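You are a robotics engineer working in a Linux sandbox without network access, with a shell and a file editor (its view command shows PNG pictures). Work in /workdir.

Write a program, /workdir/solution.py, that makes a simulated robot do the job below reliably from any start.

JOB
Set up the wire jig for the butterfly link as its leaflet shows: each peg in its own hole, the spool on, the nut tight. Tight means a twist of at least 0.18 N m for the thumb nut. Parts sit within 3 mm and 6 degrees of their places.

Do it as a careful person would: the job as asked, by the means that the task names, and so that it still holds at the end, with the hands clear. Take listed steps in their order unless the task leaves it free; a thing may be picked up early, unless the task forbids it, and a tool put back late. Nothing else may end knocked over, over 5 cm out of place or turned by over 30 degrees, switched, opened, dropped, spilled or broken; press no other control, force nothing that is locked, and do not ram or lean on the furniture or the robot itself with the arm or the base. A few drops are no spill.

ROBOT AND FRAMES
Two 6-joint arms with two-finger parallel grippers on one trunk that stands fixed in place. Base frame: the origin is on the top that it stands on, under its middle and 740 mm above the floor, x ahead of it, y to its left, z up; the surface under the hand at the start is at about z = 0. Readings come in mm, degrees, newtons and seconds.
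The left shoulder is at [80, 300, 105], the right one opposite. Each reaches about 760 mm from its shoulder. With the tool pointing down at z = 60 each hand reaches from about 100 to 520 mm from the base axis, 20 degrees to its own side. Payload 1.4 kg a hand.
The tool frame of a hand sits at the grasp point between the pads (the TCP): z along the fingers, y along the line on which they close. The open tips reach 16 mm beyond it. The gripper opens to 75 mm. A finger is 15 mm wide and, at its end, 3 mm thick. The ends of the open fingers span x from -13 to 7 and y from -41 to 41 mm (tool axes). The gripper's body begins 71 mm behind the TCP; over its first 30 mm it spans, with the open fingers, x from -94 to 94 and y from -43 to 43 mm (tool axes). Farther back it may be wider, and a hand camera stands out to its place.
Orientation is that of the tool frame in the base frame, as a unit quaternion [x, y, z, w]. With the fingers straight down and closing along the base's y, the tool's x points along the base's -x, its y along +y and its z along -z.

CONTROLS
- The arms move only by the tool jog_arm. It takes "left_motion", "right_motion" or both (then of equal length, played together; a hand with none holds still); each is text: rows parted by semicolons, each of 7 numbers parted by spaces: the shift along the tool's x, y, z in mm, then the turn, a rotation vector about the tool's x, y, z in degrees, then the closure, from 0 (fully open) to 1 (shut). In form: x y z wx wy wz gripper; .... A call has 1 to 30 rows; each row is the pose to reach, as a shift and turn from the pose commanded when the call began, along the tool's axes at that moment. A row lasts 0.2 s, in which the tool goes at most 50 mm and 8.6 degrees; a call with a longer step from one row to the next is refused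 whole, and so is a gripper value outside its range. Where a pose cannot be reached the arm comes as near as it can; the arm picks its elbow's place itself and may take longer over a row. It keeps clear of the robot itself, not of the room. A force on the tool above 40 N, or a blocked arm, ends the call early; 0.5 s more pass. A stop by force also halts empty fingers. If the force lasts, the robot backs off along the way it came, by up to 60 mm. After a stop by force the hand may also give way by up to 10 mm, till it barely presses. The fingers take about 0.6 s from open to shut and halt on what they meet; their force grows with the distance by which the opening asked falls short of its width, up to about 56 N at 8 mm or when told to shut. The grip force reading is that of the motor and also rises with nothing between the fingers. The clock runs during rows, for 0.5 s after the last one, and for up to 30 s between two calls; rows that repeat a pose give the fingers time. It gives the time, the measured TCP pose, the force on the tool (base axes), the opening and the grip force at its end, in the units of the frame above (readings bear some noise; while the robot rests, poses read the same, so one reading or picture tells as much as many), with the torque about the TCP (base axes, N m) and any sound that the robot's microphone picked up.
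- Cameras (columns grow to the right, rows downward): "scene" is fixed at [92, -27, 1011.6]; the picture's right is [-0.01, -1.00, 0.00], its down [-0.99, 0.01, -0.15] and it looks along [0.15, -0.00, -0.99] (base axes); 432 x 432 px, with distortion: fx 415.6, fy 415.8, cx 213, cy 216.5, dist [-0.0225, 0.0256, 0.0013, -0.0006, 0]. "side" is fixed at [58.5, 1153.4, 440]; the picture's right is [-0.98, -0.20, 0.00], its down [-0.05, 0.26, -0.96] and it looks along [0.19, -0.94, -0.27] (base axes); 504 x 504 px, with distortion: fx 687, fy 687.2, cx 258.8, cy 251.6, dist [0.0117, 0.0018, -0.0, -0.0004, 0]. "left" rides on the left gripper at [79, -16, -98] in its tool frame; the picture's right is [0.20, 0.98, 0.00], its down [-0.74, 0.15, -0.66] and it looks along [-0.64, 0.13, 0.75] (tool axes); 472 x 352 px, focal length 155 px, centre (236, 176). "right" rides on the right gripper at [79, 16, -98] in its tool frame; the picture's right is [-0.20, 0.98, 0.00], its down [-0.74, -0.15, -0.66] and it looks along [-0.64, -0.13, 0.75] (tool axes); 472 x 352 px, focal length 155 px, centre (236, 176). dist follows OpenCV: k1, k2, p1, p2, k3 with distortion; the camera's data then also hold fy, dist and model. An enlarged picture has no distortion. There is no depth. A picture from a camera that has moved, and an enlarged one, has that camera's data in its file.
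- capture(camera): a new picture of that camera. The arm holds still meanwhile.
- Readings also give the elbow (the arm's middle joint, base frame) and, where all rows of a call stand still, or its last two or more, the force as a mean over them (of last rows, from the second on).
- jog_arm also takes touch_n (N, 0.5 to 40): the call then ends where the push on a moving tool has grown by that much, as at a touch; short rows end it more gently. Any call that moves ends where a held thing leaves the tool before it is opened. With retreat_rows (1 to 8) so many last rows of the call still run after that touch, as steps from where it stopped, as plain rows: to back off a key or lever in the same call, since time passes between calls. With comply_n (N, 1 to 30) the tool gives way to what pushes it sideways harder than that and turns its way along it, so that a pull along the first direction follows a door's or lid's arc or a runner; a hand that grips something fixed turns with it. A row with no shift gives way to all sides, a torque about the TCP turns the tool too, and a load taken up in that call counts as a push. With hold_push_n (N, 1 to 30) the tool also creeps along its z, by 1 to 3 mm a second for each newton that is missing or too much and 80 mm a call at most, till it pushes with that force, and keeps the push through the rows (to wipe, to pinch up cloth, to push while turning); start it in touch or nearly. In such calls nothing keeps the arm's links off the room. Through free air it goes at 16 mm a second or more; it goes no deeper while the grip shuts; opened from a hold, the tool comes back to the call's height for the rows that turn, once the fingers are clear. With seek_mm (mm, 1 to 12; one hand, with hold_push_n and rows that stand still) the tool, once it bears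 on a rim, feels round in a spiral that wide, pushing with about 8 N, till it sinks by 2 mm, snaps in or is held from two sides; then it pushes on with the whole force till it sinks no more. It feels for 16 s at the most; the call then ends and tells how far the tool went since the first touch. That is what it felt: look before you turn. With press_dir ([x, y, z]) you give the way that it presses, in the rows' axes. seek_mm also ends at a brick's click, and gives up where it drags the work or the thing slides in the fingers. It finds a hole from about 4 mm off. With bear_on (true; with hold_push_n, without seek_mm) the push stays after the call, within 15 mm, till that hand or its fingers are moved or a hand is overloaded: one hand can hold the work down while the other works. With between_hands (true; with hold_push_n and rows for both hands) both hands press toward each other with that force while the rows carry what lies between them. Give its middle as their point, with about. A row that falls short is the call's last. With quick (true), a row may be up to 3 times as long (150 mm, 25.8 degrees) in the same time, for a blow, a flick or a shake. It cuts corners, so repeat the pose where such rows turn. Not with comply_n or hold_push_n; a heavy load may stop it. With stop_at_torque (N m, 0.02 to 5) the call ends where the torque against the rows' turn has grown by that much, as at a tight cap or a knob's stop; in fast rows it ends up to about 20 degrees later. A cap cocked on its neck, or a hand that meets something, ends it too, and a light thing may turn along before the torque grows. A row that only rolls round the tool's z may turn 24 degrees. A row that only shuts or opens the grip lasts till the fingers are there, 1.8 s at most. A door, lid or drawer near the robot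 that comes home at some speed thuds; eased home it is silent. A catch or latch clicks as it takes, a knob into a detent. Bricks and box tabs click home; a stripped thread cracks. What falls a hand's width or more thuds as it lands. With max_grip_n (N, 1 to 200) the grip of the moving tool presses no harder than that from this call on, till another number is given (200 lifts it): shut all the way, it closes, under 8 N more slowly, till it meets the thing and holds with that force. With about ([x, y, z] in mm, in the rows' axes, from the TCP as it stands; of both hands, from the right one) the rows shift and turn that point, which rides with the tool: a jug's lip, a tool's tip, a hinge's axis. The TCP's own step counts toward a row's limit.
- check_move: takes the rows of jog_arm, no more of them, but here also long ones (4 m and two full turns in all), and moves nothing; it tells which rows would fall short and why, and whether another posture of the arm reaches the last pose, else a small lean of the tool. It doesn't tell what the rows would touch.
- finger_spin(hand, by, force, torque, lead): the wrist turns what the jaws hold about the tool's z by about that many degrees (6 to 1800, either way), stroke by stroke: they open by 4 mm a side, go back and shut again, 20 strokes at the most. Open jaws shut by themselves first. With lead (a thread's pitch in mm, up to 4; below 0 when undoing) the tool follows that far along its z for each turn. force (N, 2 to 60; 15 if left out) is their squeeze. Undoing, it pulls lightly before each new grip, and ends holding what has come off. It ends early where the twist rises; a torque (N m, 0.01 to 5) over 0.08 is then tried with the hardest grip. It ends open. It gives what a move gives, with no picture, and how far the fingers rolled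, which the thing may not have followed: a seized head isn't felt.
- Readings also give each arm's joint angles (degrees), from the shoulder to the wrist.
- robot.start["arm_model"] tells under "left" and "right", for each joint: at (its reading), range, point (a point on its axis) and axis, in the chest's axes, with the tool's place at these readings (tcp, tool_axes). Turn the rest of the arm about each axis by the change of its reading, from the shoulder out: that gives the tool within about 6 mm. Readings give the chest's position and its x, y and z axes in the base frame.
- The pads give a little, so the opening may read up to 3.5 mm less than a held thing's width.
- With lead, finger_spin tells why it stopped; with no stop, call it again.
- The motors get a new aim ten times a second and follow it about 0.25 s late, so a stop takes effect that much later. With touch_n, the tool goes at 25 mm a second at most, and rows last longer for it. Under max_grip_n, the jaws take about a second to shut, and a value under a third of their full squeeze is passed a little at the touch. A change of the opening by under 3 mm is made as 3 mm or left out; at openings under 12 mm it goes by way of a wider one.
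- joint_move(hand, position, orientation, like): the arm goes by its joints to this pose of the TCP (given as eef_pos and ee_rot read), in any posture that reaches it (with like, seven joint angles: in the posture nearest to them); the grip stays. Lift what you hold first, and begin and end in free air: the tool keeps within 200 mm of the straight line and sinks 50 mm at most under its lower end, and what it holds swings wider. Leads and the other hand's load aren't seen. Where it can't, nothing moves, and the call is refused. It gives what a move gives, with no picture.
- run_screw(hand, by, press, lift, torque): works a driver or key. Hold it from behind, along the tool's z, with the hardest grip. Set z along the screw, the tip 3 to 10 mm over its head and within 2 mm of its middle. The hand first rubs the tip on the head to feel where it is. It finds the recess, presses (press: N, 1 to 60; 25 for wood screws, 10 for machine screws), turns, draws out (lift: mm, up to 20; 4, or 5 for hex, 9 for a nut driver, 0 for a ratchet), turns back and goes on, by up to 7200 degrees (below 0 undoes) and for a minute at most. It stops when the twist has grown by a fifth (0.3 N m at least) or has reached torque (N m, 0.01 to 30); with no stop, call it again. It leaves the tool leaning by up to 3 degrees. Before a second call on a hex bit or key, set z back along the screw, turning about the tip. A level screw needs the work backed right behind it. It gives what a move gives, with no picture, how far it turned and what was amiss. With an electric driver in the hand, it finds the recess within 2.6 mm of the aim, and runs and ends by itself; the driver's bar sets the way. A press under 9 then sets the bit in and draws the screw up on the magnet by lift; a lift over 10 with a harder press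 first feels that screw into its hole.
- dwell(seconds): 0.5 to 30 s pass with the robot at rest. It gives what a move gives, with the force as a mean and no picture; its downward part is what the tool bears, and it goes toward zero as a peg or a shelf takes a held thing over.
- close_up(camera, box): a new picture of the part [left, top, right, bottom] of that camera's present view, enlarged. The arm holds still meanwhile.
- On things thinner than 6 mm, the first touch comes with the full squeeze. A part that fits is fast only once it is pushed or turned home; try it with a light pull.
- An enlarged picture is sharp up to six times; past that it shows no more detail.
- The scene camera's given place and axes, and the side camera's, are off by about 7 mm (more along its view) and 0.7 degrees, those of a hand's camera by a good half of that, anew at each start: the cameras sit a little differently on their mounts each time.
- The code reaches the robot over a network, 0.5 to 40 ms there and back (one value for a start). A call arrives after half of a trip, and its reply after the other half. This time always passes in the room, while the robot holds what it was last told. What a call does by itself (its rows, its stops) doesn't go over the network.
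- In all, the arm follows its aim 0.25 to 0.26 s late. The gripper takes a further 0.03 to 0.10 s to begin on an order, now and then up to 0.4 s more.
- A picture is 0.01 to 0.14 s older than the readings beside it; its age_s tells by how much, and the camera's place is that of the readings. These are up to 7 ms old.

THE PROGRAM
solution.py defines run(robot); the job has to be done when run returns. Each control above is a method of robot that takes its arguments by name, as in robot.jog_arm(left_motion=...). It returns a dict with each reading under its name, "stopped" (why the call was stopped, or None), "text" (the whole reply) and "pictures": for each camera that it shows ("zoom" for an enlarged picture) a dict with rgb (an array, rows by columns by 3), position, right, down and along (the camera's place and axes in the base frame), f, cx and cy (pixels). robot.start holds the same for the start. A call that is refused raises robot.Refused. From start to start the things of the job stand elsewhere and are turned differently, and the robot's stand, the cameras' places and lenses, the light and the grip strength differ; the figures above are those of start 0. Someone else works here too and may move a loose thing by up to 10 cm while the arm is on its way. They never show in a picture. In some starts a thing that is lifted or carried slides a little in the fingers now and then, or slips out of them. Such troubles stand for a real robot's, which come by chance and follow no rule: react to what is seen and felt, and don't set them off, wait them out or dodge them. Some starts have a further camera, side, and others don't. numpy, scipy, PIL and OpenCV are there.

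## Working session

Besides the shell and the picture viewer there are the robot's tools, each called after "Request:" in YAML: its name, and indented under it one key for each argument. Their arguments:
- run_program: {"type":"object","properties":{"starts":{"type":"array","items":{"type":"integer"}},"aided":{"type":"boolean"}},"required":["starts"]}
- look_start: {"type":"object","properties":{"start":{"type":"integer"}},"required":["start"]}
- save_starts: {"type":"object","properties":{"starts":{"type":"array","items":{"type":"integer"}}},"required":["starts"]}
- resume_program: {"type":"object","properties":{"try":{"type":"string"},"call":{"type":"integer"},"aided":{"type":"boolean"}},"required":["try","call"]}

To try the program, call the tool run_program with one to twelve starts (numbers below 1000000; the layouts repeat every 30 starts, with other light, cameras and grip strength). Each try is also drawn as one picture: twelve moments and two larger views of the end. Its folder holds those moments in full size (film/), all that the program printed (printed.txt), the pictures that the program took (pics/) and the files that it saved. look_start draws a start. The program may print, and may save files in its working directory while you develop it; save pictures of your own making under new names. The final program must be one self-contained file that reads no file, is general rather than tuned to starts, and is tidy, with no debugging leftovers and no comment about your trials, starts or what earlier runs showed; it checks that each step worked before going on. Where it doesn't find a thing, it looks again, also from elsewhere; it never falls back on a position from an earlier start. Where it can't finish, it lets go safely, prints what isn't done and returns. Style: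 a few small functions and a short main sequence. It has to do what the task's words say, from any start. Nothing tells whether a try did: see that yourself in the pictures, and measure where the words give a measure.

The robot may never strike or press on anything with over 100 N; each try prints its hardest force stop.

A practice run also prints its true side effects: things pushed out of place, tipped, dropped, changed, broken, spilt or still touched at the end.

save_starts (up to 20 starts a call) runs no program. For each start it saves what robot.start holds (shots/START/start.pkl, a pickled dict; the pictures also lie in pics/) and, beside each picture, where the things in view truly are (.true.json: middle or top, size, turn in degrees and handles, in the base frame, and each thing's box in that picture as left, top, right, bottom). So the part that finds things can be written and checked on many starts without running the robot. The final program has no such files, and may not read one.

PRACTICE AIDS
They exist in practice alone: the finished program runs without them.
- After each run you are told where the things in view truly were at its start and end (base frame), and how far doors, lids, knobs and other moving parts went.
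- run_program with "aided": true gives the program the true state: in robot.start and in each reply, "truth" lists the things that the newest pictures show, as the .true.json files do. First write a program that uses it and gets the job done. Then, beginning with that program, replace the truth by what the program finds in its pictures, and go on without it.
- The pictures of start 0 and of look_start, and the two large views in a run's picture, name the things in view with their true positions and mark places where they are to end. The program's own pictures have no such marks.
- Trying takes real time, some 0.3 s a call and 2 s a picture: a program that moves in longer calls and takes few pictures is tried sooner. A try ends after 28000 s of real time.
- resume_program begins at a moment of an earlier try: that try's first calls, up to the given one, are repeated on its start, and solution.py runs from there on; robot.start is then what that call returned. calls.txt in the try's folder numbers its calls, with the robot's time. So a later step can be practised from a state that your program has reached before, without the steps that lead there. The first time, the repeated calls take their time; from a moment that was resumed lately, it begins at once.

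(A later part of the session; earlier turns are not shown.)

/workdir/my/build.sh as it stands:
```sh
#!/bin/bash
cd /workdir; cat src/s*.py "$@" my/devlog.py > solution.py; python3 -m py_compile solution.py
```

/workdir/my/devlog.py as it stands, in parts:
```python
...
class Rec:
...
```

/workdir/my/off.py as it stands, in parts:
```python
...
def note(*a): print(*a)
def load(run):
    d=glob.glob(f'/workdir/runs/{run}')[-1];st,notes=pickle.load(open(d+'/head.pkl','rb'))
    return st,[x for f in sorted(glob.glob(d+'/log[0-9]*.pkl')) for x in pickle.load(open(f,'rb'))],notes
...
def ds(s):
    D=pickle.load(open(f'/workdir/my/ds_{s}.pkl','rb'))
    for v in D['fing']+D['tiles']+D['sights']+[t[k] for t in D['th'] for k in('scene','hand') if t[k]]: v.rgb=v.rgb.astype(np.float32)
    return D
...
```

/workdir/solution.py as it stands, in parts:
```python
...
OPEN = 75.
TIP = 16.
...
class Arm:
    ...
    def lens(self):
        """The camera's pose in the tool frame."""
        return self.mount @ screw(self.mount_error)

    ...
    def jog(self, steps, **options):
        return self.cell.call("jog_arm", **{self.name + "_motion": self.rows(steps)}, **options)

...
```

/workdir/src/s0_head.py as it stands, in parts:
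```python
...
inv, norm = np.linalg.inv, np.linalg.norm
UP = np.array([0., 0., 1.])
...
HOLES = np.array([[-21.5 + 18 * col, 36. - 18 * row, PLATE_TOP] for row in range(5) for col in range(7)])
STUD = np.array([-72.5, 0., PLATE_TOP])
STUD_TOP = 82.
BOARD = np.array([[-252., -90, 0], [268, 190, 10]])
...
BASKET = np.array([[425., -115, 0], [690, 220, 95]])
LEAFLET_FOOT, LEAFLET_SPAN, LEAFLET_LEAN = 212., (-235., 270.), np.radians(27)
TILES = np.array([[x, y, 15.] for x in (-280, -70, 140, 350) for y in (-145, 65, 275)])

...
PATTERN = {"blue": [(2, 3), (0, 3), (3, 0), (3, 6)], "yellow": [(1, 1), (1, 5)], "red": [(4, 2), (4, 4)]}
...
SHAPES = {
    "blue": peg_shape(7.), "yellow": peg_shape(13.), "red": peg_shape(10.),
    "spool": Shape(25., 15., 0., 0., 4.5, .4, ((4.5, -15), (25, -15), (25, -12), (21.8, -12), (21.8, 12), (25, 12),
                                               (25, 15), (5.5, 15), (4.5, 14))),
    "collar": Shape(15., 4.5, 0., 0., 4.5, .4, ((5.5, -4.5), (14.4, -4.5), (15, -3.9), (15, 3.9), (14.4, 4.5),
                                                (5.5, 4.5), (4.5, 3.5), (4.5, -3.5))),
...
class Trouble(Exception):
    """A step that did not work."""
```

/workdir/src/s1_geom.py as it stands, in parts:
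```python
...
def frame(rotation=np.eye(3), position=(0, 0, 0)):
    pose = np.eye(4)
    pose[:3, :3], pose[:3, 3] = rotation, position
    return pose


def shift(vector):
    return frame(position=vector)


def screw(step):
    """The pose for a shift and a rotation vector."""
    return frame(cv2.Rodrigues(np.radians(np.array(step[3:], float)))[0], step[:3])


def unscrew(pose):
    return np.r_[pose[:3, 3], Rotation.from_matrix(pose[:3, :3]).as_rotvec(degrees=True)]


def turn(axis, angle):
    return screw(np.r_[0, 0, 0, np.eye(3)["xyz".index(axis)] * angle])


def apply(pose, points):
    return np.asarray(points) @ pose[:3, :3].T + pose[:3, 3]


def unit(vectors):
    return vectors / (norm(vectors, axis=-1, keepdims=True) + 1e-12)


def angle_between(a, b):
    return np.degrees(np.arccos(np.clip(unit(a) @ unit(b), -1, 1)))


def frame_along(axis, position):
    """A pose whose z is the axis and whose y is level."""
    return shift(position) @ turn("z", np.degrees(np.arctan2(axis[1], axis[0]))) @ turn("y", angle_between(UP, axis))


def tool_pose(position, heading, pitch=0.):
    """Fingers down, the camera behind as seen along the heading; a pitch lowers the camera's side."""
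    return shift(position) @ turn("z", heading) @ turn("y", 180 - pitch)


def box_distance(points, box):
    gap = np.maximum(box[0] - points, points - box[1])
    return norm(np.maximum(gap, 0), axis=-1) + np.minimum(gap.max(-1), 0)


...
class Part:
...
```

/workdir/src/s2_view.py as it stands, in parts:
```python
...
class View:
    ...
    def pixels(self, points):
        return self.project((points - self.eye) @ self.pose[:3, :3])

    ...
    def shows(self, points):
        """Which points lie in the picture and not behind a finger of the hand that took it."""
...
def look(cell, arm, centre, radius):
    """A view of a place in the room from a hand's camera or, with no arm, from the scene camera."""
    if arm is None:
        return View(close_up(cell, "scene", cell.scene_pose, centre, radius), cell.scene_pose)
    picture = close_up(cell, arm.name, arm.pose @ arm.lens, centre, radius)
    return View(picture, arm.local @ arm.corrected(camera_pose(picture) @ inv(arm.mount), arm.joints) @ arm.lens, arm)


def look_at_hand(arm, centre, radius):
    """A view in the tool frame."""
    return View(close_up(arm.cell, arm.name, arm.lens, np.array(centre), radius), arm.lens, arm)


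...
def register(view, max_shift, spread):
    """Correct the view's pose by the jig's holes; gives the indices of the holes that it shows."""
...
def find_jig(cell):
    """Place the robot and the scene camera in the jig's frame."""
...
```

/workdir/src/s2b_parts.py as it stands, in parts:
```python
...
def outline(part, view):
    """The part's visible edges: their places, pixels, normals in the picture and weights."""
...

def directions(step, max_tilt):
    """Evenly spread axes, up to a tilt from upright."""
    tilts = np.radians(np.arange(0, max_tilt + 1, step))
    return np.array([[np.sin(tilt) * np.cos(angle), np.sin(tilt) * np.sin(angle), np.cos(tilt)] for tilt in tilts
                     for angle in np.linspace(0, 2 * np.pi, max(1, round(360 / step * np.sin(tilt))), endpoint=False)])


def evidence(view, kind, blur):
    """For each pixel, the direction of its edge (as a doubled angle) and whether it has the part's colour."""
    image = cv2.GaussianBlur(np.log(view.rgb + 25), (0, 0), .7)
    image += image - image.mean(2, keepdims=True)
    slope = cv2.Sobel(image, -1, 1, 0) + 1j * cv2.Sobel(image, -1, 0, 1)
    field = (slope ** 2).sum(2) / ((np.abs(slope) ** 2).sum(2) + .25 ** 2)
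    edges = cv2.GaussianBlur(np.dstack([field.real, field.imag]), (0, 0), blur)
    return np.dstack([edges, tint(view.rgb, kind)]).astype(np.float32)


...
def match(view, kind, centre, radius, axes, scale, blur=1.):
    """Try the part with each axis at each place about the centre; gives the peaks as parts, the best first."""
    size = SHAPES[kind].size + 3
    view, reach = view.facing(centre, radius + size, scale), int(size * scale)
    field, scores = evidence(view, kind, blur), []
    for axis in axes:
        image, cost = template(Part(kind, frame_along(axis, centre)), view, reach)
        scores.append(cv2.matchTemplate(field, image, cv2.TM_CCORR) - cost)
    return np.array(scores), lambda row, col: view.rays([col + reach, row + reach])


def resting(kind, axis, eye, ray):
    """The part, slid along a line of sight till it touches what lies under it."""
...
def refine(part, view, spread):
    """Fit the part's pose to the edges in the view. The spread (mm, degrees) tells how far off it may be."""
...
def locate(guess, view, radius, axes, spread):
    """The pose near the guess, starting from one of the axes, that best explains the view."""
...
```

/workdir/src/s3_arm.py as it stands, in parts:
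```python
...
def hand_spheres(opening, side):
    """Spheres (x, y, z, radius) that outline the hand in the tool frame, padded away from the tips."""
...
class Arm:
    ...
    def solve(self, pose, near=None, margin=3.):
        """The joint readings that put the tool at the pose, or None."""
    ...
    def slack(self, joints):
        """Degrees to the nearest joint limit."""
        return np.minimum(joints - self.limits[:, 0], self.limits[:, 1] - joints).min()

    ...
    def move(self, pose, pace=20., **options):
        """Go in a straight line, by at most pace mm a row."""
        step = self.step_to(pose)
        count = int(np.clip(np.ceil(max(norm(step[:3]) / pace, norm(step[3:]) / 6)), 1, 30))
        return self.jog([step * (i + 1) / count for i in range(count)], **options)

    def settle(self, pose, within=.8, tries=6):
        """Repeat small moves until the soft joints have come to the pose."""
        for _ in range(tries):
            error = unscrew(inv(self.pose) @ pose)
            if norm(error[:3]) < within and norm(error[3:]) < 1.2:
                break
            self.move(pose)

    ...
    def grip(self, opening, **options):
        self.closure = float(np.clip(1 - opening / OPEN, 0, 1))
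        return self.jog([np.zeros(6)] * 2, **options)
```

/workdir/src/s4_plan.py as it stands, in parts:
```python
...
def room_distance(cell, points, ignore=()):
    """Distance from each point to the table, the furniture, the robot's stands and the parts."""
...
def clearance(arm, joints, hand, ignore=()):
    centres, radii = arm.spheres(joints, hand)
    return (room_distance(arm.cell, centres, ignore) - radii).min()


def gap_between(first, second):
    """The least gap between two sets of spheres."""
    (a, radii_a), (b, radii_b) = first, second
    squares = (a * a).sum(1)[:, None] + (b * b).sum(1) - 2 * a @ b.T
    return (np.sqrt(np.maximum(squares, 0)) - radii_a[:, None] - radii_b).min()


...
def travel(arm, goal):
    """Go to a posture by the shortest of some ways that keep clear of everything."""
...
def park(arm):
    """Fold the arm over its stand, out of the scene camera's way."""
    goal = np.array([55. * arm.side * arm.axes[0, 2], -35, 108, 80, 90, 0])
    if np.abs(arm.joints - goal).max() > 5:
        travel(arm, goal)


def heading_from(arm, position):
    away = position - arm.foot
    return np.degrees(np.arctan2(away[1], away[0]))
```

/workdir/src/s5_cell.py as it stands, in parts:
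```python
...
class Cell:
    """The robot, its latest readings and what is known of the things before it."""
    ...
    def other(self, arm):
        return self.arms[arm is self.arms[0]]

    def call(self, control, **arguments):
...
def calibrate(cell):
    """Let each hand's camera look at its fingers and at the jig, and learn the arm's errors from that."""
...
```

View /workdir/my/a.png

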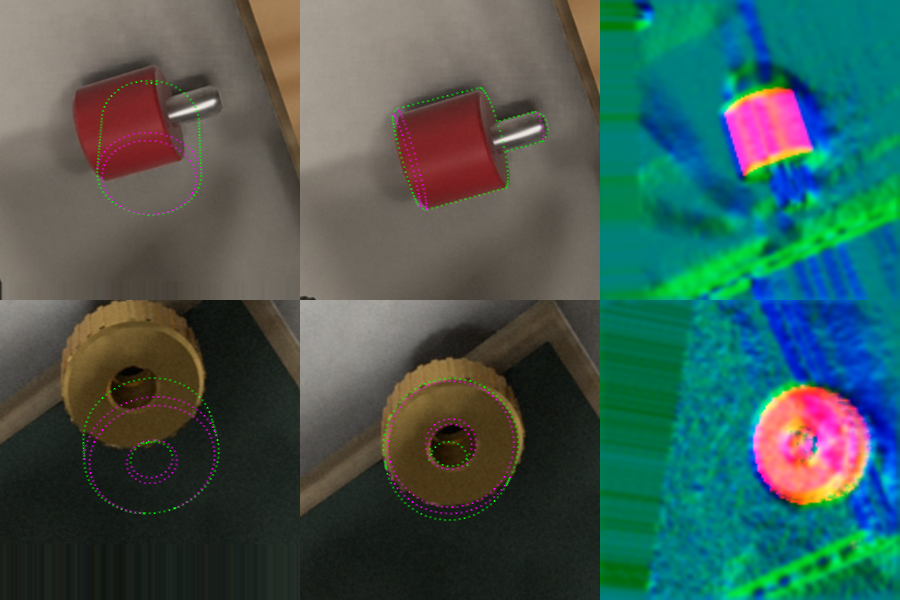

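```bash
cd /workdir && python3 - <<'E'
p='src/s0_head.py';s=open(p).read()
s=s.replace("TILES = np.array([[x, y, 15.] for x in (-280, -70, 140, 350) for y in (-145, 65, 275)])","TILES = np.array([[x, y, 15.] for x in (-270, -70, 130, 330) for y in (-120, 105)])");open(p,'w').write(s)
p='src/s2b_parts.py';s=open(p).read()
i=s.index("def directions(");j=s.index("def evidence")
d=s[i:j];s=s[:i]+s[j:]
s=s.replace('''    """Try the part with each axis at each place about the centre; gives the peaks as parts, the best first."""''','''    """Score the part for each axis, row and column about the centre; also gives a place's line of sight."""''')
s+='''def all_axes(kind):
    return directions(15, 180 if SHAPES[kind].stem else 90)


def axes_near(axis):
    return directions(7, 14) @ frame_along(axis, (0, 0, 0))[:3, :3].T


def levelled(part, view):
    """The part fitted again as standing or lying exactly, if it nearly does."""
    axis = -part.axis if part.tilt > 90 and not part.shape.stem else part.axis
    if 6 < part.tilt % 90 < 84:
        return Part(part.kind, frame_along(axis, part.centre), part.score)
    axis = axis * ([0, 0, 1] if abs(axis[2]) > .5 else [1, 1, 0])
    return Part(part.kind, refine(Part(part.kind, frame_along(axis, part.centre)), view, [3, 3, 3, .4, .4, 5]).pose, part.score)


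'''
open(p,'w').write(s)
p='src/s1_geom.py';s=open(p).read()
s=s.replace("def tool_pose(",d+'''def aligned(pose, hold, goal):
    """The tool pose, turned least from the given one, that puts a part so held at the goal."""
    axis = (pose @ hold)[:3, 2]
    rotation = screw(np.r_[0, 0, 0, unit(np.cross(axis, goal[:3, 2])) * angle_between(axis, goal[:3, 2])]) @ frame(pose[:3, :3])
    return shift(goal[:3, 3]) @ rotation @ shift(-hold[:3, 3])


def tool_pose(''')
open(p,'w').write(s)
E
cat > src/s2c_survey.py <<'E'
def likely_places(kind, tiles, count):
    """The places in the tiles (view, centre, radius) that look most like that kind of part."""
    axes, found = directions(20, 60) if kind in ("collar", "nut") else directions(60, 60), []
    for view, centre, radius in tiles:
        scores, ray = match(view, kind, centre, radius, axes, 1.)
        best = scores.max(0)
        peaks = np.argwhere((best == ndimage.maximum_filter(best, 15)) & (best > .4))
        found += [(best[row, col], axes[scores[:, row, col].argmax()], view.eye, ray(row, col)) for row, col in peaks]
    places = []
    for _, *sight in sorted(found, key=lambda peak: -peak[0]):
        centre = resting(kind, *sight).centre
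        on_leaflet = centre[1] > LEAFLET_FOOT + 5 and LEAFLET_SPAN[0] - 20 < centre[0] < LEAFLET_SPAN[1] + 20
        if not on_leaflet and box_distance(centre, BASKET) > 0 and all(norm(centre - other) > 13 for other in places):
            places.append(centre)
            yield centre


def seen_from_afar(kind, view, centre):
    axes = all_axes(kind)
    scores, ray = match(view, kind, centre, 6, axes, 2.)
    scores[0] += .1
    i, row, col = np.unravel_index(scores.argmax(), scores.shape)
    part = resting(kind, axes[i], view.eye, ray(row, col))
    part.score = scores.max()
    return part


def survey(cell, tiles):
    """Add to the known parts those that the tiles show."""
    for kind in ("blue", "red", "spool", "yellow", "nut", "collar"):
        missing = len(PATTERN.get(kind, [kind])) - sum(part.kind == kind for part in cell.parts)
        free = (place for place in likely_places(kind, tiles, 0)
                if all(norm((place - part.centre)[:2]) > part.shape.radius + 4 for part in cell.parts))
        found = [seen_from_afar(kind, look(cell, tiles[0][0].arm, place, 40), place)
                 for place in itertools.islice(free, missing and missing + 1)]
        note('survey', kind, [(p.centre.round(0).tolist(), round(p.tilt), round(float(p.score), 2)) for p in found])  #dbg
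        cell.parts += [part for part in sorted(found, key=lambda part: -part.score)[:missing] if part.score > .7]


E
sed -i 's/def likely_places(kind, tiles, count)/def likely_places(kind, tiles)/; s/likely_places(kind, tiles, 0)/likely_places(kind, tiles)/' src/s2c_survey.py
cat > src/s6_grasp.py <<'E'
# ---------------------------------------------------------------- choosing how to hold a part

@dataclass
class Stance:
    """A way for an arm to have a part between its fingers."""
    cost: float
    arm: Arm = None
    hold: np.ndarray = None
    pose: np.ndarray = None
    opening: float = OPEN
    way: np.ndarray = None
    ready: np.ndarray = None


def cheapest(stances):
    return min(stances, key=lambda stance: stance.cost, default=Stance(np.inf))


def body_hold(kind, pitch):
    """The part in the tool frame, held by its body with the fingers pitched against its axis."""
    return Part(kind, shift([.5, 0, TIP - 4]) @ turn("y", pitch - 180))


def stem_hold(kind, pitch):
    """The part in the tool frame, held by its stem: from the side at a pitch of -90, from below at -180."""
    shape = SHAPES[kind]
    past_corner = [np.interp(pitch, [-180, -135, -90], [-6, 0, 3.5]), 0, shape.half + .22 * shape.stem]
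    return Part(kind, shift([7, 0, TIP]) @ turn("y", pitch - 180) @ shift(past_corner))


def by_stem(hold):
    return (hold.centre - [0, 0, TIP - 4]) @ hold.axis > hold.shape.half + 2


def width(hold):
    return 2 * (hold.shape.stem_radius if by_stem(hold) else hold.shape.radius)


def strain(arm, *postures):
    return sum(.12 * max(0, 14 - arm.slack(joints)) + .003 * abs(joints[5]) for joints in postures)


def stances(arm, part, hold, back=40.):
    """The ways in which the arm can hold the part so, coming from above, with a cost for tight places."""
    cell, hands = arm.cell, {width(hold) + play: hand_spheres(width(hold) + play, arm.side) for play in (13, 8)}
    for angle in range(0, 360, 15):
        pose = part.pose @ turn("z", angle) @ inv(hold.pose)
        if pose[2, 2] > -.6:
            continue
        way, options = unit(UP - pose[:3, 1] * pose[2, 1]), []
        for (opening, hand), rise in itertools.product(hands.items(), (0, 2, 4)[:1 if by_stem(hold) else 3]):
            gaps = room_distance(cell, apply(pose, hand[:, :3]) + rise * way, [part]) - hand[:, 3]
            options.append((.15 * np.exp(-gaps / 2.5).sum() + np.exp(2 - gaps.min()) + .1 * rise ** 2 - .1 * (opening - width(hold) - 13), opening, rise))
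            if options[-1][0] < .5 or gaps.min() < -8:
                break
        cost, opening, rise = min(options)
        pose = shift(rise * way) @ pose
        joints = arm.solve(pose) if cost < 30 else None
        ready = None if joints is None else arm.solve(shift(back * way) @ pose, joints)
        if ready is not None:
            room = min(clearance(arm, ready, hands[opening], [part]) - 3, clearance(arm, joints, hands[opening][-1:]))
            sight = part.centre + unit(apply(pose, arm.lens[:3, 3]) - part.centre) * np.arange(20, 90, 10)[:, None]
            blocked = max(0, 9 - room_distance(cell, sight, [part]).min())
            yield Stance(cost + strain(arm, joints, ready) + .2 * blocked + np.exp(1 - room / 3) + 4 * abs(pose[2, 1]),
                         arm, Part(part.kind, inv(pose) @ part.pose), pose, opening, way, ready)


def entry_height(seat):
    """How far above its seat a part begins to enter the hole or to pass over the stud."""
    shape = seat.shape
    return STUD_TOP - seat.centre[2] + shape.half + shape.stem if shape.bore else shape.stem


def seat_stance(arm, seat, hold):
    return cheapest(stances(arm, seat, hold, entry_height(seat) + (14 if seat.shape.bore else 28)))


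def holds_for(part):
    """Holds that lead on, the best first: (cost, hold, whether the part can go straight to its seat)."""
    kind, pitches = part.kind, [0, 10, -10, 20, -20, 30, -30, 40]
    holds = [(.06 * abs(pitch), body_hold(kind, pitch), True) for pitch in (pitches if kind != "nut" else [0])]
    if part.shape.stem and part.tilt > (130 if part.shape.bore else 75):
        holds += [(8 + .05 * abs(pitch + part.tilt), stem_hold(kind, pitch), False) for pitch in range(-90, -211, -15)]
    if part.shape.bore or part.tilt > 20:
        middles = [0 if part.tilt < 110 else 180] if part.shape.bore else [90, -90]
        holds += [(16 + .06 * abs(pitch), body_hold(kind, middle + pitch), False) for middle in middles for pitch in pitches]
    return sorted(holds, key=lambda hold: hold[0])


def plan_grasp(cell, parts, seat):
    """The part that is easiest to bring to the seat, and the stance in which to take it."""
    best, onward = (np.inf, None, None), {}
    options = [(*hold, part) for part in parts for hold in holds_for(part)]
    for (cost, hold, direct, part), arm in itertools.product(sorted(options, key=lambda option: option[0]), cell.arms):
        key = arm, hold.pose.tobytes()
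        if direct and cost < best[0] and key not in onward:
            onward[key] = seat_stance(arm, seat, hold).cost
        cost += onward.get(key, np.inf) if direct else 0
        if cost < best[0]:
            stance = cheapest(stances(arm, part, hold))
            best = min(best, (cost + stance.cost, part, stance), key=lambda option: option[0])
    if best[1] is None:
        raise Trouble(f"no way to take the {seat.kind}")
    note('plan', seat.kind, best[1].centre, round(best[1].tilt), best[2].arm.name, 'cost', best[0], best[2].cost, 'hold', best[2].hold.centre, best[2].hold.axis, 'open', best[2].opening, best[2].ready)  #dbg
    return best[1:]


def plan_rest(arm):
    """A free place on the board where the held part can be laid, so that it can be taken better."""
    cell, held = arm.cell, arm.held
    places = np.array([[x, y, BOARD[1, 2]] for x in range(-215, 240, 15) for y in range(-70, 160, 15)], float)
    around = directions(30, 90)[-12:]
    free = [place for place in places if room_distance(cell, place + 6 * UP + np.vstack([r * around for r in (0, 12, 24, 38)])).min() > 5]
    if held.shape.bore:
        axes = [-UP * np.sign(held.axis[2])]
        next_hold = body_hold(held.kind, 0) if held.axis[2] < 0 else stem_hold(held.kind, -180)
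    else:
        axes, next_hold = around, stem_hold(held.kind, -90)
    options = []
    for place, axis in itertools.product(sorted(free, key=lambda place: norm(place) + abs(norm(place - arm.foot) - 330))[:40:4], axes):
        rest = resting(held.kind, axis, place + 100 * UP, -UP)
        stance = cheapest(stances(arm, rest, held, 30))
        if stance.cost < 20:
            again = cheapest(stance for other in cell.arms for stance in stances(other, rest, next_hold))
            options.append((stance.cost + again.cost, rest, stance))
            if options[-1][0] < 4:
                break
    if not options:
        raise Trouble(f"nowhere to lay the {held.kind}")
    return min(options, key=lambda option: option[0])[1:]


def plan_meeting(giver):
    """Postures in which the other arm can take, by its body, the part that the giver holds by its stem."""
    cell, taker = giver.cell, giver.cell.other(giver)
    hold = body_hold(giver.held.kind, 0)
    hold.pose = shift([0, 0, 1.5 * (hold.shape.bore > 0)]) @ hold.pose
    opening, best = width(hold) + 14, (Stance(np.inf), None, None)

    def postures(arm, held, place, hand):
        for angle in range(0, 360, 20):
            pose = place @ turn("z", angle) @ inv(held.pose)
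            joints = arm.solve(pose, margin=8.) if pose[2, 2] < .35 else None
            ready = None if joints is None else arm.solve(pose @ shift([0, 0, -45]), joints)
            if ready is not None and min(clearance(arm, posture, hand) for posture in (joints, ready)) > 20:
                centres, radii = arm.spheres(joints, hand[hand[:, 2] < -20])
                yield pose, joints, ready, (centres, radii)

    for (x, z), dip, swing in itertools.product(((290, 130), (240, 170), (330, 200)), (45, 25, 65, 5), (0, 25, -25)):
        centre = apply(cell.base, [x, 0, z])
        place = tool_pose(centre, heading_from(taker, centre) + swing * taker.side - 20 * taker.side, 90 - dip) @ turn("y", 180)
        gives = list(postures(giver, giver.held, place, hand_spheres(giver.opening, giver.side)))
        takes = postures(taker, hold, place, hand_spheres(opening + 25, taker.side)) if gives else []
        for (_, given, _, giver_spheres), (pose, joints, ready, spheres) in itertools.product(gives, takes):
            gap = gap_between(giver_spheres, spheres)
            cost = strain(giver, given) + strain(taker, joints, ready) + 5 * np.exp(-gap / 12)
            if gap > 8 and cost < best[0].cost:
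                best = Stance(cost, taker, hold, pose, opening, -pose[:3, 2], ready), given, gap
        if best[0].cost < 1.2:
            break
    if best[1] is None:
        raise Trouble("the hands cannot meet")
    note('meeting', best[0].cost, best[2], best[0].pose[:3, 3], best[0].way, best[0].ready, best[1])  #dbg
    return best[:2]


E
cat > src/s7_act.py <<'E'
# ---------------------------------------------------------------- handling the parts

def sight_part(arm, part, radius, axes):
    """The part as the hand's camera shows it, within the radius of where it is expected."""
    view = look(arm.cell, arm, part.centre, part.shape.size + radius + 3)
    seen = locate(part, view, radius, axes, [min(radius, 12) / 2] * 3 + [6] * 3)
    seen = levelled(locate(seen, view, 3, axes_near(seen.axis), [3, 3, 3, 5, 5, 5]), view)
    note('sight', part.kind, seen.centre, 'moved', seen.centre - part.centre, 'tilt', seen.tilt, 'turned', angle_between(seen.axis, part.axis), 'score', seen.score); shot(view, seen)  #dbg
    if seen.score < .85:
        raise Trouble(f"the {part.kind} is not where it was")
    return seen


def sight_held(arm):
    """Check that the part is still in the fingers and see how it sits there."""
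    held = arm.held
    if not -5 < arm.opening - width(held) < 2:
        raise Trouble(f"the {held.kind} is not in the fingers")
    view = look_at_hand(arm, held.centre, held.shape.size + 10)
    axes = np.array([turn("y", angle)[:3, :3] @ unit(held.axis * [1, 0, 1]) for angle in range(-30, 31, 6)])
    seen = locate(held, view, 8, axes, [2, 2, 2, 3, 5, 3])
    note('held', seen.centre, 'moved', seen.centre - held.centre, 'axis', seen.axis, 'turned', angle_between(seen.axis, held.axis), 'score', seen.score, 'open', arm.opening); shot(view, seen)  #dbg
    if seen.score < .5:
        raise Trouble(f"the {held.kind} sits badly in the fingers")
    arm.held = seen


def sight_jig(arm):
    """Correct the hand's pose by the holes that its camera shows."""
    view = look(arm.cell, arm, HOLES.mean(0), 62)
    before = view.pose
    holes = register(view, 8, (3, 1.2))
    if len(holes) == 0:
        raise Trouble("the jig's holes are not to be seen")
    was = arm.pose  #dbg
    arm.local = view.pose @ inv(before) @ arm.local
    note('jig', len(holes), unscrew(inv(was) @ arm.pose))  #dbg


def close_on(stance, part):
    """Bring the fingers round the part, led by the camera, and shut them."""
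    arm = stance.arm
    arm.grip(stance.opening)
    for back in (part.shape.half + 12, 0):
        arm.settle(shift(back * stance.way) @ aligned(stance.pose, stance.hold.pose, part.pose), within=1.5)
        part = sight_part(arm, part, 6, axes_near(part.axis))
        arm.settle(shift(back * stance.way) @ aligned(stance.pose, stance.hold.pose, part.pose), within=1.2)
    arm.held = Part(part.kind, inv(arm.pose) @ part.pose)
    note('closing', arm.held.centre - stance.hold.centre, arm.held.axis)  #dbg
    arm.held.pose[1, 3] = 0
    arm.grip(0, max_grip_n=30)


def pick(stance, part):
    """Take the part up. Gives False if it turns out to lie otherwise than was thought."""
    arm, cell = stance.arm, stance.arm.cell
    park(cell.other(arm))
    travel(arm, stance.ready)
    arm.grip(stance.opening + 20)
    seen = sight_part(arm, part, 20, all_axes(part.kind))
    if angle_between(seen.axis, part.axis) > 10 or abs(seen.centre[2] - part.centre[2]) > 7:
        part.pose = resting(part.kind, seen.axis, seen.centre + 100 * UP, -UP).pose
        if angle_between(seen.axis, (stance.pose @ stance.hold.pose)[:3, 2]) > 10:
            return False
    close_on(stance, seen)
    cell.parts.remove(part)
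    arm.move(shift(35 * UP) @ arm.pose, pace=8)
    sight_held(arm)
    return True


def let_go(arm, opening, away):
    part, arm.held = Part(arm.held.kind, arm.pose @ arm.held.pose), None
    arm.grip(opening)
    arm.move(shift(away) @ arm.pose, pace=10)
    return part


def lay_down(arm):
    rest, stance = plan_rest(arm)
    note('lay', rest.centre, rest.axis, stance.cost)  #dbg
    travel(arm, stance.ready)
    pose = aligned(stance.pose, arm.held.pose, rest.pose)
    arm.settle(shift(6 * UP) @ pose, within=2)
    r = arm.move(shift(-5 * UP) @ pose, pace=1.5, touch_n=6)
    note('laid', (arm.pose @ arm.held.pose)[:3, 3] - rest.centre, r['stopped'])  #dbg
    let_go(arm, stance.opening, 35 * stance.way)
    arm.cell.parts.append(rest)


def hand_over(giver):
    stance, joints = plan_meeting(giver)
    taker = stance.arm
    travel(giver, joints)
    sight_held(giver)
    taker.grip(stance.opening + 20)
    travel(taker, stance.ready)
    part = Part(giver.held.kind, giver.pose @ giver.held.pose)
    close_on(stance, sight_part(taker, part, 20, axes_near(part.axis)))
    sight_held(taker)
    let_go(giver, giver.opening + 14, -45 * giver.pose[:3, 2])
    park(giver)
    sight_held(taker)
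    return taker


def insert(arm, seat):
    """Lead the held part into its hole or over the stud, down to its seat."""
    stance, entry = seat_stance(arm, seat, arm.held), entry_height(seat)
    travel(arm, stance.ready)
    sight_held(arm)
    pose = aligned(stance.pose, arm.held.pose, seat.pose)
    nose = [0, 0, -seat.shape.half - seat.shape.stem]
    miss = lambda: apply(arm.pose @ arm.held.pose, nose) - apply(seat.pose, nose)  #dbg
    for height in (7, 2.5, 2.5):
        sight_jig(arm)
        arm.settle(shift((entry + height) * UP) @ pose, within=.6 if height < 5 else 1.5)
        note('hover', miss(), arm.cell.state[arm.name + '_ft_force'])  #dbg
    for height in np.arange(entry, entry - 3 if seat.kind == 'nut' else -4, -2.):
        r = arm.jog([np.r_[-2 * arm.pose[2, :3], 0, 0, 0]])
        note('down', height, miss(), r[arm.name + '_ft_force'], r['stopped'])  #dbg
    if seat.kind == 'nut':
        for _ in range(4):
            r = arm.cell.call('finger_spin', hand=arm.name, by=1800, lead=1.25, torque=.25)
            note('spin', miss(), r['text'][:400])  #dbg
    let_go(arm, stance.opening, 30 * stance.way)
    seen = sight_part(arm, seat, 14, axes_near(UP))
    arm.cell.parts.append(seat)


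def install(cell, seat):
    for _ in range(5):
        part, stance = plan_grasp(cell, [part for part in cell.parts if part.kind == seat.kind and not part.fitted], seat)
        if not pick(stance, part):
            continue
        arm = hand_over(stance.arm) if by_stem(stance.arm.held) else stance.arm
        if seat_stance(arm, seat, arm.held).cost < 15 and (seat.kind != "nut" or arm.held.tilt > 172):
            return insert(arm, seat)
        lay_down(arm)


def seats():
    """Where the parts belong, in the leaflet's order."""
    places = [(kind, HOLES[7 * row + col]) for kind, holes in PATTERN.items() for row, col in holes]
    places += [("spool", STUD), ("collar", STUD + 30 * UP), ("nut", STUD + 44 * UP)]
    return [Part(kind, shift(place + SHAPES[kind].half * UP), fitted=True) for kind, place in places]


def run(robot):
    cell = Cell(robot)
    find_jig(cell)
    for arm in cell.arms:
        park(arm)
    calibrate(cell)
    survey(cell, [(look(cell, None, centre, 175), centre, 150) for centre in TILES])
    for seat in seats():
        install(cell, seat)
E
cat >> my/devlog.py <<'E'
SHOTS = []
def shot(v, p):
    out = 200; c = v.pixels(p.centre); r = (p.shape.size + 8) * v.f / ((p.centre - v.eye) @ v.pose[:3, 2]); n = max(int(2 * r), 4)
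    im = cv2.resize(cv2.getRectSubPix(v.rgb.astype(np.uint8)[..., ::-1].copy(), (n, n), (float(c[0]), float(c[1]))), (out, out), interpolation=cv2.INTER_AREA)
    im = (255 * (im / 255.) ** .75).astype(np.uint8)
    pts, px, _, w = outline(p, v)
    for u, ww in zip(px, w * v.shows(pts)):
        if ww > .2: cv2.circle(im, tuple(np.round(((u - c) * out / n + out / 2 - .5) * 16).astype(int).tolist()), 4, (0, 255, 0) if ww > .9 else (255, 0, 255), -1, cv2.LINE_AA, 4)
    cv2.putText(im, f'{len(REC.log)} {p.score:.2f}', (2, 12), 0, .45, (255, 255, 0)); SHOTS.append(im)
_save = Rec.save
def save(s):
    _save(s)
    for k in range(0, len(SHOTS), 48):
        ims = SHOTS[k:k + 48]; ims += [ims[0] * 0] * (-len(ims) % 8)
        cv2.imwrite(f'shots{k // 48}.jpg', np.vstack([np.hstack(ims[i:i + 8]) for i in range(0, len(ims), 8)]))
Rec.save = save
E
echo "def shot(*a): pass" >> my/off.py
cat > my/t.py <<'E'
exec(open('/workdir/my/off.py').read())
for s in map(int,sys.argv[1:]):
    D=ds(s);cell=D['cell'];print('==',s)
    f=f'/workdir/my/parts_{s}.pkl'
    if not os.path.exists(f):
        P=[]
        for t in D['th']:
            p=seen_from_afar(t['kind'],t['scene'],t['X']);p=seen_from_afar(t['kind'],t['scene'],p.centre);P.append(p)
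            if abs(p.tilt-t['tilt'])>8 or p.score<.95: print('  afar',t['kind'],t['tilt'],round(p.tilt),p.score)
            if t['hand'] and t['tilt']:
                q=locate(p,t['hand'],20,all_axes(p.kind),[6]*6);q=levelled(locate(q,t['hand'],3,axes_near(q.axis),[3,3,3,5,5,5]),t['hand']);p.pose=resting(p.kind,q.axis,t['scene'].eye,unit(p.centre-t['scene'].eye)).pose
        pickle.dump(P,open(f,'wb'))
    cell.parts=pickle.load(open(f,'rb'));_n=note;note=lambda *a:None
    for seat in seats():
        t0=time.time();c=[p for p in cell.parts if p.kind==seat.kind and not p.fitted]
        try:
            part,st=plan_grasp(cell,c,seat);a=st.arm;a.held=st.hold;cell.parts.remove(part);sc=seat_stance(a,seat,a.held).cost;ex=''
            if by_stem(a.held): m=plan_meeting(a);ex=f'meet {m[0].cost:.1f} {m[0].ready} {m[1]}'
            elif sc>15 or seat.kind=='nut' and a.held.tilt<172: r,z=plan_rest(a);ex=f'rest {r.centre} {z.cost:.1f}'
            a.held=None
            if ex or st.cost+sc>2.5: print(seat.kind,part.centre.round(),round(part.tilt),a.name,f'{st.cost:.1f} {sc:.1f} pitch {np.degrees(np.arctan2(-st.hold.axis[0],-st.hold.axis[2])):.0f} lean {angle_between(-UP,st.pose[:3,2]):.0f}',ex,f't{time.time()-t0:.1f}')
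        except Trouble as e: print(seat.kind,e,[(p.centre,p.tilt) for p in c])
        cell.parts.append(seat)
E
(python3 my/t.py 1 3 4 9 10 12 > /tmp/o1 2>&1 &  python3 my/t.py 13 14 16 17 30 > /tmp/o2 2>&1; wait; cat /tmp/o1 /tmp/o2)
```

```text
== 1
  afar red 90 90 0.9241592893060648
red [251. 147.  20.] 90 right 0.4 inf pitch 100 lean 10 rest [ 70. 110.  20.] 0.9 t5.6
collar [-234.   18.   15.] 0 left 2.0 1.6 pitch 0 lean 0  t6.8
== 3
  afar collar 41 0 1.145787758749675
collar [-126.  -94.   13.] 41 left 2.7 1.4 pitch 30 lean 11  t5.8
nut [-230. -100.   14.] 59 right 0.9 0.7 pitch -20 lean 39 rest [ 40.  110.   19.5] 1.1 t1.5
== 4
  afar blue 0 15 1.1503864630530862
  afar collar 44 45 0.8952823611778942
collar no way to take the collar [(array([-255.6 ,  102.01,   13.5 ]), np.float64(45.00000000022922))]
== 9
  afar blue 0 15 1.1096891952963437
  afar nut 47 0 0.7129669128207986
red [231. 143.  20.] 90 right 1.0 inf pitch 90 lean 0 rest [100. 110.  20.] 1.4 t4.9
collar [-130.  -96.   12.] 32 left 7.7 2.8 pitch -20 lean 22  t4.4
nut [-251.  -57.   22.] 46 left 0.9 0.2 pitch 10 lean 36 rest [-35.  110.   19.5] 0.5 t2.1
== 10
  afar red 90 0 0.9001485239784673
collar [-136.    7.   15.] 0 right 2.5 0.7 pitch 10 lean 10  t5.8
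== 12
  afar collar 21 0 1.4428347793051868
  afar nut 24 0 1.3824014180297153
collar [ -84. -104.   10.] 22 left 1.2 2.6 pitch 0 lean 22  t4.5
== 13
  afar blue 0 15 1.1473151549171
  afar blue 66 45 0.9786497110479019
  afar collar 21 30 0.9127481956792072
blue [119. -40.  20.] 66 left 13.8 1.0 pitch -30 lean 36  t5.5
red [74. 73. 19.] 180 right 0.8 inf pitch -180 lean 0 meet 0.4 [ 16.19  -4.36 126.02 -10.75  13.35  -2.39] [ 23.48  -6.04 147.26 -65.5   27.69   5.91] t5.6
red [293.  60.  10.] 90 right 1.0 inf pitch 90 lean 0 rest [ 70. 110.  20.] 1.0 t5.7
collar [-266.   65.   10.] 21 left 1.1 2.6 pitch 0 lean 21  t5.3
== 14
collar [-186.   23.   14.] 0 left 2.3 1.0 pitch 0 lean 0  t5.2
nut [-252.  -99.   14.] 56 left 1.7 0.6 pitch -10 lean 46 rest [-50.  110.   19.5] 0.8 t1.3
== 16
  afar blue 90 90 0.9410242254593794
blue [236. -81.  17.] 90 right 1.3 inf pitch -90 lean 0 meet 0.9 [ 48.83 -23.31 123.53  28.54  88.98  60.57] [ 26.96   8.09 115.46  39.35  44.75  90.53] t4.2
blue [319.   8.   7.] 90 right 1.7 inf pitch -90 lean 0 meet 0.9 [ 48.83 -23.31 123.53  28.54  88.98  60.57] [ 26.96   8.09 115.46  39.35  44.75  90.53] t4.2
collar [-115.  -89.   14.] 0 left 1.9 1.3 pitch 0 lean 0  t6.0
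nut no way to take the nut [(array([-262.15,  -62.74,   12.5 ]), np.float64(45.00000000022922))]
== 17
  afar blue 66 75 1.0300502378800336
blue [119. -13.  20.] 66 right 2.7 inf pitch 90 lean 24 rest [-20. 110.  17.] 2.4 t6.1
collar [-242.  158.   14.] 0 left 2.2 1.4 pitch 0 lean 0  t5.7
== 30
yellow [338. -38.   9.] 180 right 0.0 inf pitch -180 lean 0 meet 0.2 [ 16.03  -5.78 128.    -9.74  15.12 -19.25] [ 20.91  -2.13 144.23 -65.85  21.43   8.45] t4.3
collar [-197.  -20.   15.] 0 left 2.3 1.5 pitch 0 lean 0  t5.3
```

```bash
cd /workdir && my/build.sh && ls src
```

```text
s0_head.py
s1_geom.py
s2_view.py
s2b_parts.py
s2c_survey.py
s3_arm.py
s4_plan.py
s5_cell.py
s6_grasp.py
s7_act.py
```

Request:
run_program:
  starts: [0,7]

```text
start 0: the program ran to its end; ended at 116 s after 110 calls; force stops 0; side effects: none; picture: runs/011_start0/film.png
truly, at the start (base frame, mm): small blue peg middle [166.0, -132.0, 15.0], turned -131.0 degrees; small blue peg middle [197.0, 52.0, 15.0], turned 40.0 degrees; small blue peg middle [436.0, -78.0, 25.0], turned -22.0 degrees; small blue peg middle [178.0, 88.0, 15.0], turned 149.0 degrees; medium red peg middle [392.0, 26.0, 25.0], turned 8.0 degrees; medium red peg middle [429.0, -171.0, 25.0], turned 71.0 degrees; large yellow peg middle [238.0, -253.0, 15.0], turned 32.0 degrees; large yellow peg middle [445.0, -10.0, 25.0], turned 154.0 degrees; copper wire spool middle [446.0, 221.0, 25.0], turned 96.0 degrees; brake collar middle [293.0, 279.0, 15.0], turned -116.0 degrees; thumb nut middle [226.0, 271.0, 17.0], turned -6.0 degrees; teal t-shirt middle [308.0, -470.0, 36.0], its own corners (two of the hem, then the upper outer ends) [[307.0, -549.0, 5.0], [304.0, -476.0, 5.0], [410.0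, -427.0, 5.0], [228.0, -519.0, 5.0]], the middle of its top edge [337.0, -387.0, 9.0], 20% lying open; white basket middle [317.0, -473.0, 43.0], turned -4.0 degrees; wire jig middle [300.0, 82.0, 46.0], turned -94.0 degrees; short white ring cone middle [638.0, -325.0, 28.0], turned -94.0 degrees; tall white ring cone middle [671.0, -282.0, 40.0], turned -94.0 degrees
truly, at the end (base frame, mm): small blue peg middle [166.0, -132.0, 15.0], turned -131.0 degrees; small blue peg middle [197.0, 52.0, 15.0], turned 40.0 degrees; small blue peg middle [436.0, -78.0, 25.0], turned -22.0 degrees; small blue peg middle [292.0, 12.0, 35.0], turned 54.0 degrees; medium red peg middle [392.0, 26.0, 25.0], turned 8.0 degrees; medium red peg middle [429.0, -171.0, 25.0], turned 71.0 degrees; large yellow peg middle [238.0, -253.0, 15.0], turned 32.0 degrees; large yellow peg middle [445.0, -10.0, 25.0], turned 154.0 degrees; copper wire spool middle [446.0, 221.0, 25.0], turned 96.0 degrees; brake collar middle [293.0, 279.0, 15.0], turned -116.0 degrees; thumb nut middle [226.0, 271.0, 17.0], turned -6.0 degrees; wire jig middle [300.0, 82.0, 46.0], turned -94.0 degrees; green project board middle [349.0, 71.0, 13.0], turned -94.0 degrees; teal t-shirt middle [308.0, -470.0, 36.0], its own corners (two of the hem, then the upper outer ends) [[307.0, -549.0, 5.0], [304.0, -476.0, 5.0], [410.0, -427.0, 5.0], [228.0, -519.0, 5.0]], the middle of its top edge [337.0, -387.0, 9.0], 20% lying open; white basket middle [317.0, -473.0, 43.0], turned -4.0 degrees; wire jig leaflet middle [616.0, 45.0, 133.0], turned -93.0 degrees
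Traceback (most recent call last):
  File "solution.py", line 1303, in run
    try: _run(REC)
         ~~~~^^^^^
  File "solution.py", line 1275, in run
    install(cell, seat)
    ~~~~~~~^^^^^^^^^^^^
  File "solution.py", line 1256, in install
    return insert(arm, seat)
  File "solution.py", line 1245, in insert
    seen = sight_part(arm, seat, 14, axes_near(UP))
  File "solution.py", line 1128, in sight_part
    raise Trouble(f"the {part.kind} is not where it was")
<run_path>.Trouble: the blue is not where it was

start 7: the program ran to its end; ended at 157 s after 160 calls; force stops 0; side effects: none; picture: runs/011_start7/film.png
truly, at the start (base frame, mm): small blue peg middle [318.0, -285.0, 15.0], turned 61.0 degrees; small blue peg middle [144.0, -83.0, 15.0], turned 136.0 degrees; small blue peg middle [468.0, -143.0, 25.0], turned 6.0 degrees; small blue peg middle [195.0, 33.0, 25.0], turned -167.0 degrees; medium red peg middle [359.0, -27.0, 25.0], turned -94.0 degrees; medium red peg middle [402.0, -226.0, 15.0], turned 151.0 degrees; large yellow peg middle [264.0, -201.0, 29.0], turned -88.0 degrees; large yellow peg middle [465.0, 18.0, 25.0], turned 6.0 degrees; copper wire spool middle [401.0, 194.0, 25.0], turned 149.0 degrees; brake collar middle [265.0, 311.0, 5.0], turned 1.0 degrees; thumb nut middle [218.0, 235.0, 17.0], turned 157.0 degrees; teal t-shirt middle [338.0, -505.0, 36.0], its own corners (two of the hem, then the upper outer ends) [[345.0, -584.0, 5.0], [335.0, -512.0, 5.0], [435.0, -453.0, 5.0], [263.0, -562.0, 5.0]], the middle of its top edge [359.0, -420.0, 9.0], 20% lying open; white basket middle [348.0, -508.0, 43.0], turned 2.0 degrees; short brown ring cone middle [633.0, 361.0, 28.0], turned -88.0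 degrees; short white ring cone middle [653.0, -329.0, 28.0], turned -88.0 degrees; wire jig middle [277.0, 43.0, 46.0], turned -88.0 degrees
truly, at the end (base frame, mm): small blue peg middle [318.0, -285.0, 15.0], turned 61.0 degrees; small blue peg middle [278.0, 10.0, 32.0], turned 167.0 degrees; small blue peg middle [468.0, -143.0, 25.0], turned 6.0 degrees; small blue peg middle [344.0, -21.0, 17.0], turned -27.0 degrees; medium red peg middle [359.0, -28.0, 25.0], turned -94.0 degrees; medium red peg middle [402.0, -226.0, 15.0], turned 151.0 degrees; large yellow peg middle [264.0, -201.0, 29.0], turned -88.0 degrees; large yellow peg middle [465.0, 18.0, 25.0], turned 6.0 degrees; copper wire spool middle [401.0, 194.0, 25.0], turned 149.0 degrees; brake collar middle [265.0, 311.0, 5.0], turned 1.0 degrees; thumb nut middle [218.0, 235.0, 17.0], turned 157.0 degrees; green project board middle [327.0, 37.0, 13.0], turned -88.0 degrees; wire jig middle [277.0, 43.0, 46.0], turned -88.0 degrees; wire jig leaflet middle [597.0, 45.0, 133.0], turned -88.0 degrees; teal t-shirt middle [338.0, -505.0, 36.0], its own corners (two of the hem, then the upper outer ends) [[345.0, -584.0, 5.0], [335.0, -512.0, 5.0], [435.0, -453.0, 5.0], [263.0, -562.0, 5.0]], the middle of its top edge [359.0, -420.0, 9.0], 20% lying open; white basket middle [348.0, -508.0, 43.0], turned 2.0 degrees
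Traceback (most recent call last):
  File "solution.py", line 1303, in run
    try: _run(REC)
         ~~~~^^^^^
  File "solution.py", line 1275, in run
    install(cell, seat)
    ~~~~~~~^^^^^^^^^^^^
  File "solution.py", line 1256, in install
    return insert(arm, seat)
  File "solution.py", line 1245, in insert
    seen = sight_part(arm, seat, 14, axes_near(UP))
  File "solution.py", line 1128, in sight_part
    raise Trouble(f"the {part.kind} is not where it was")
<run_path>.Trouble: the blue is not where it was
```

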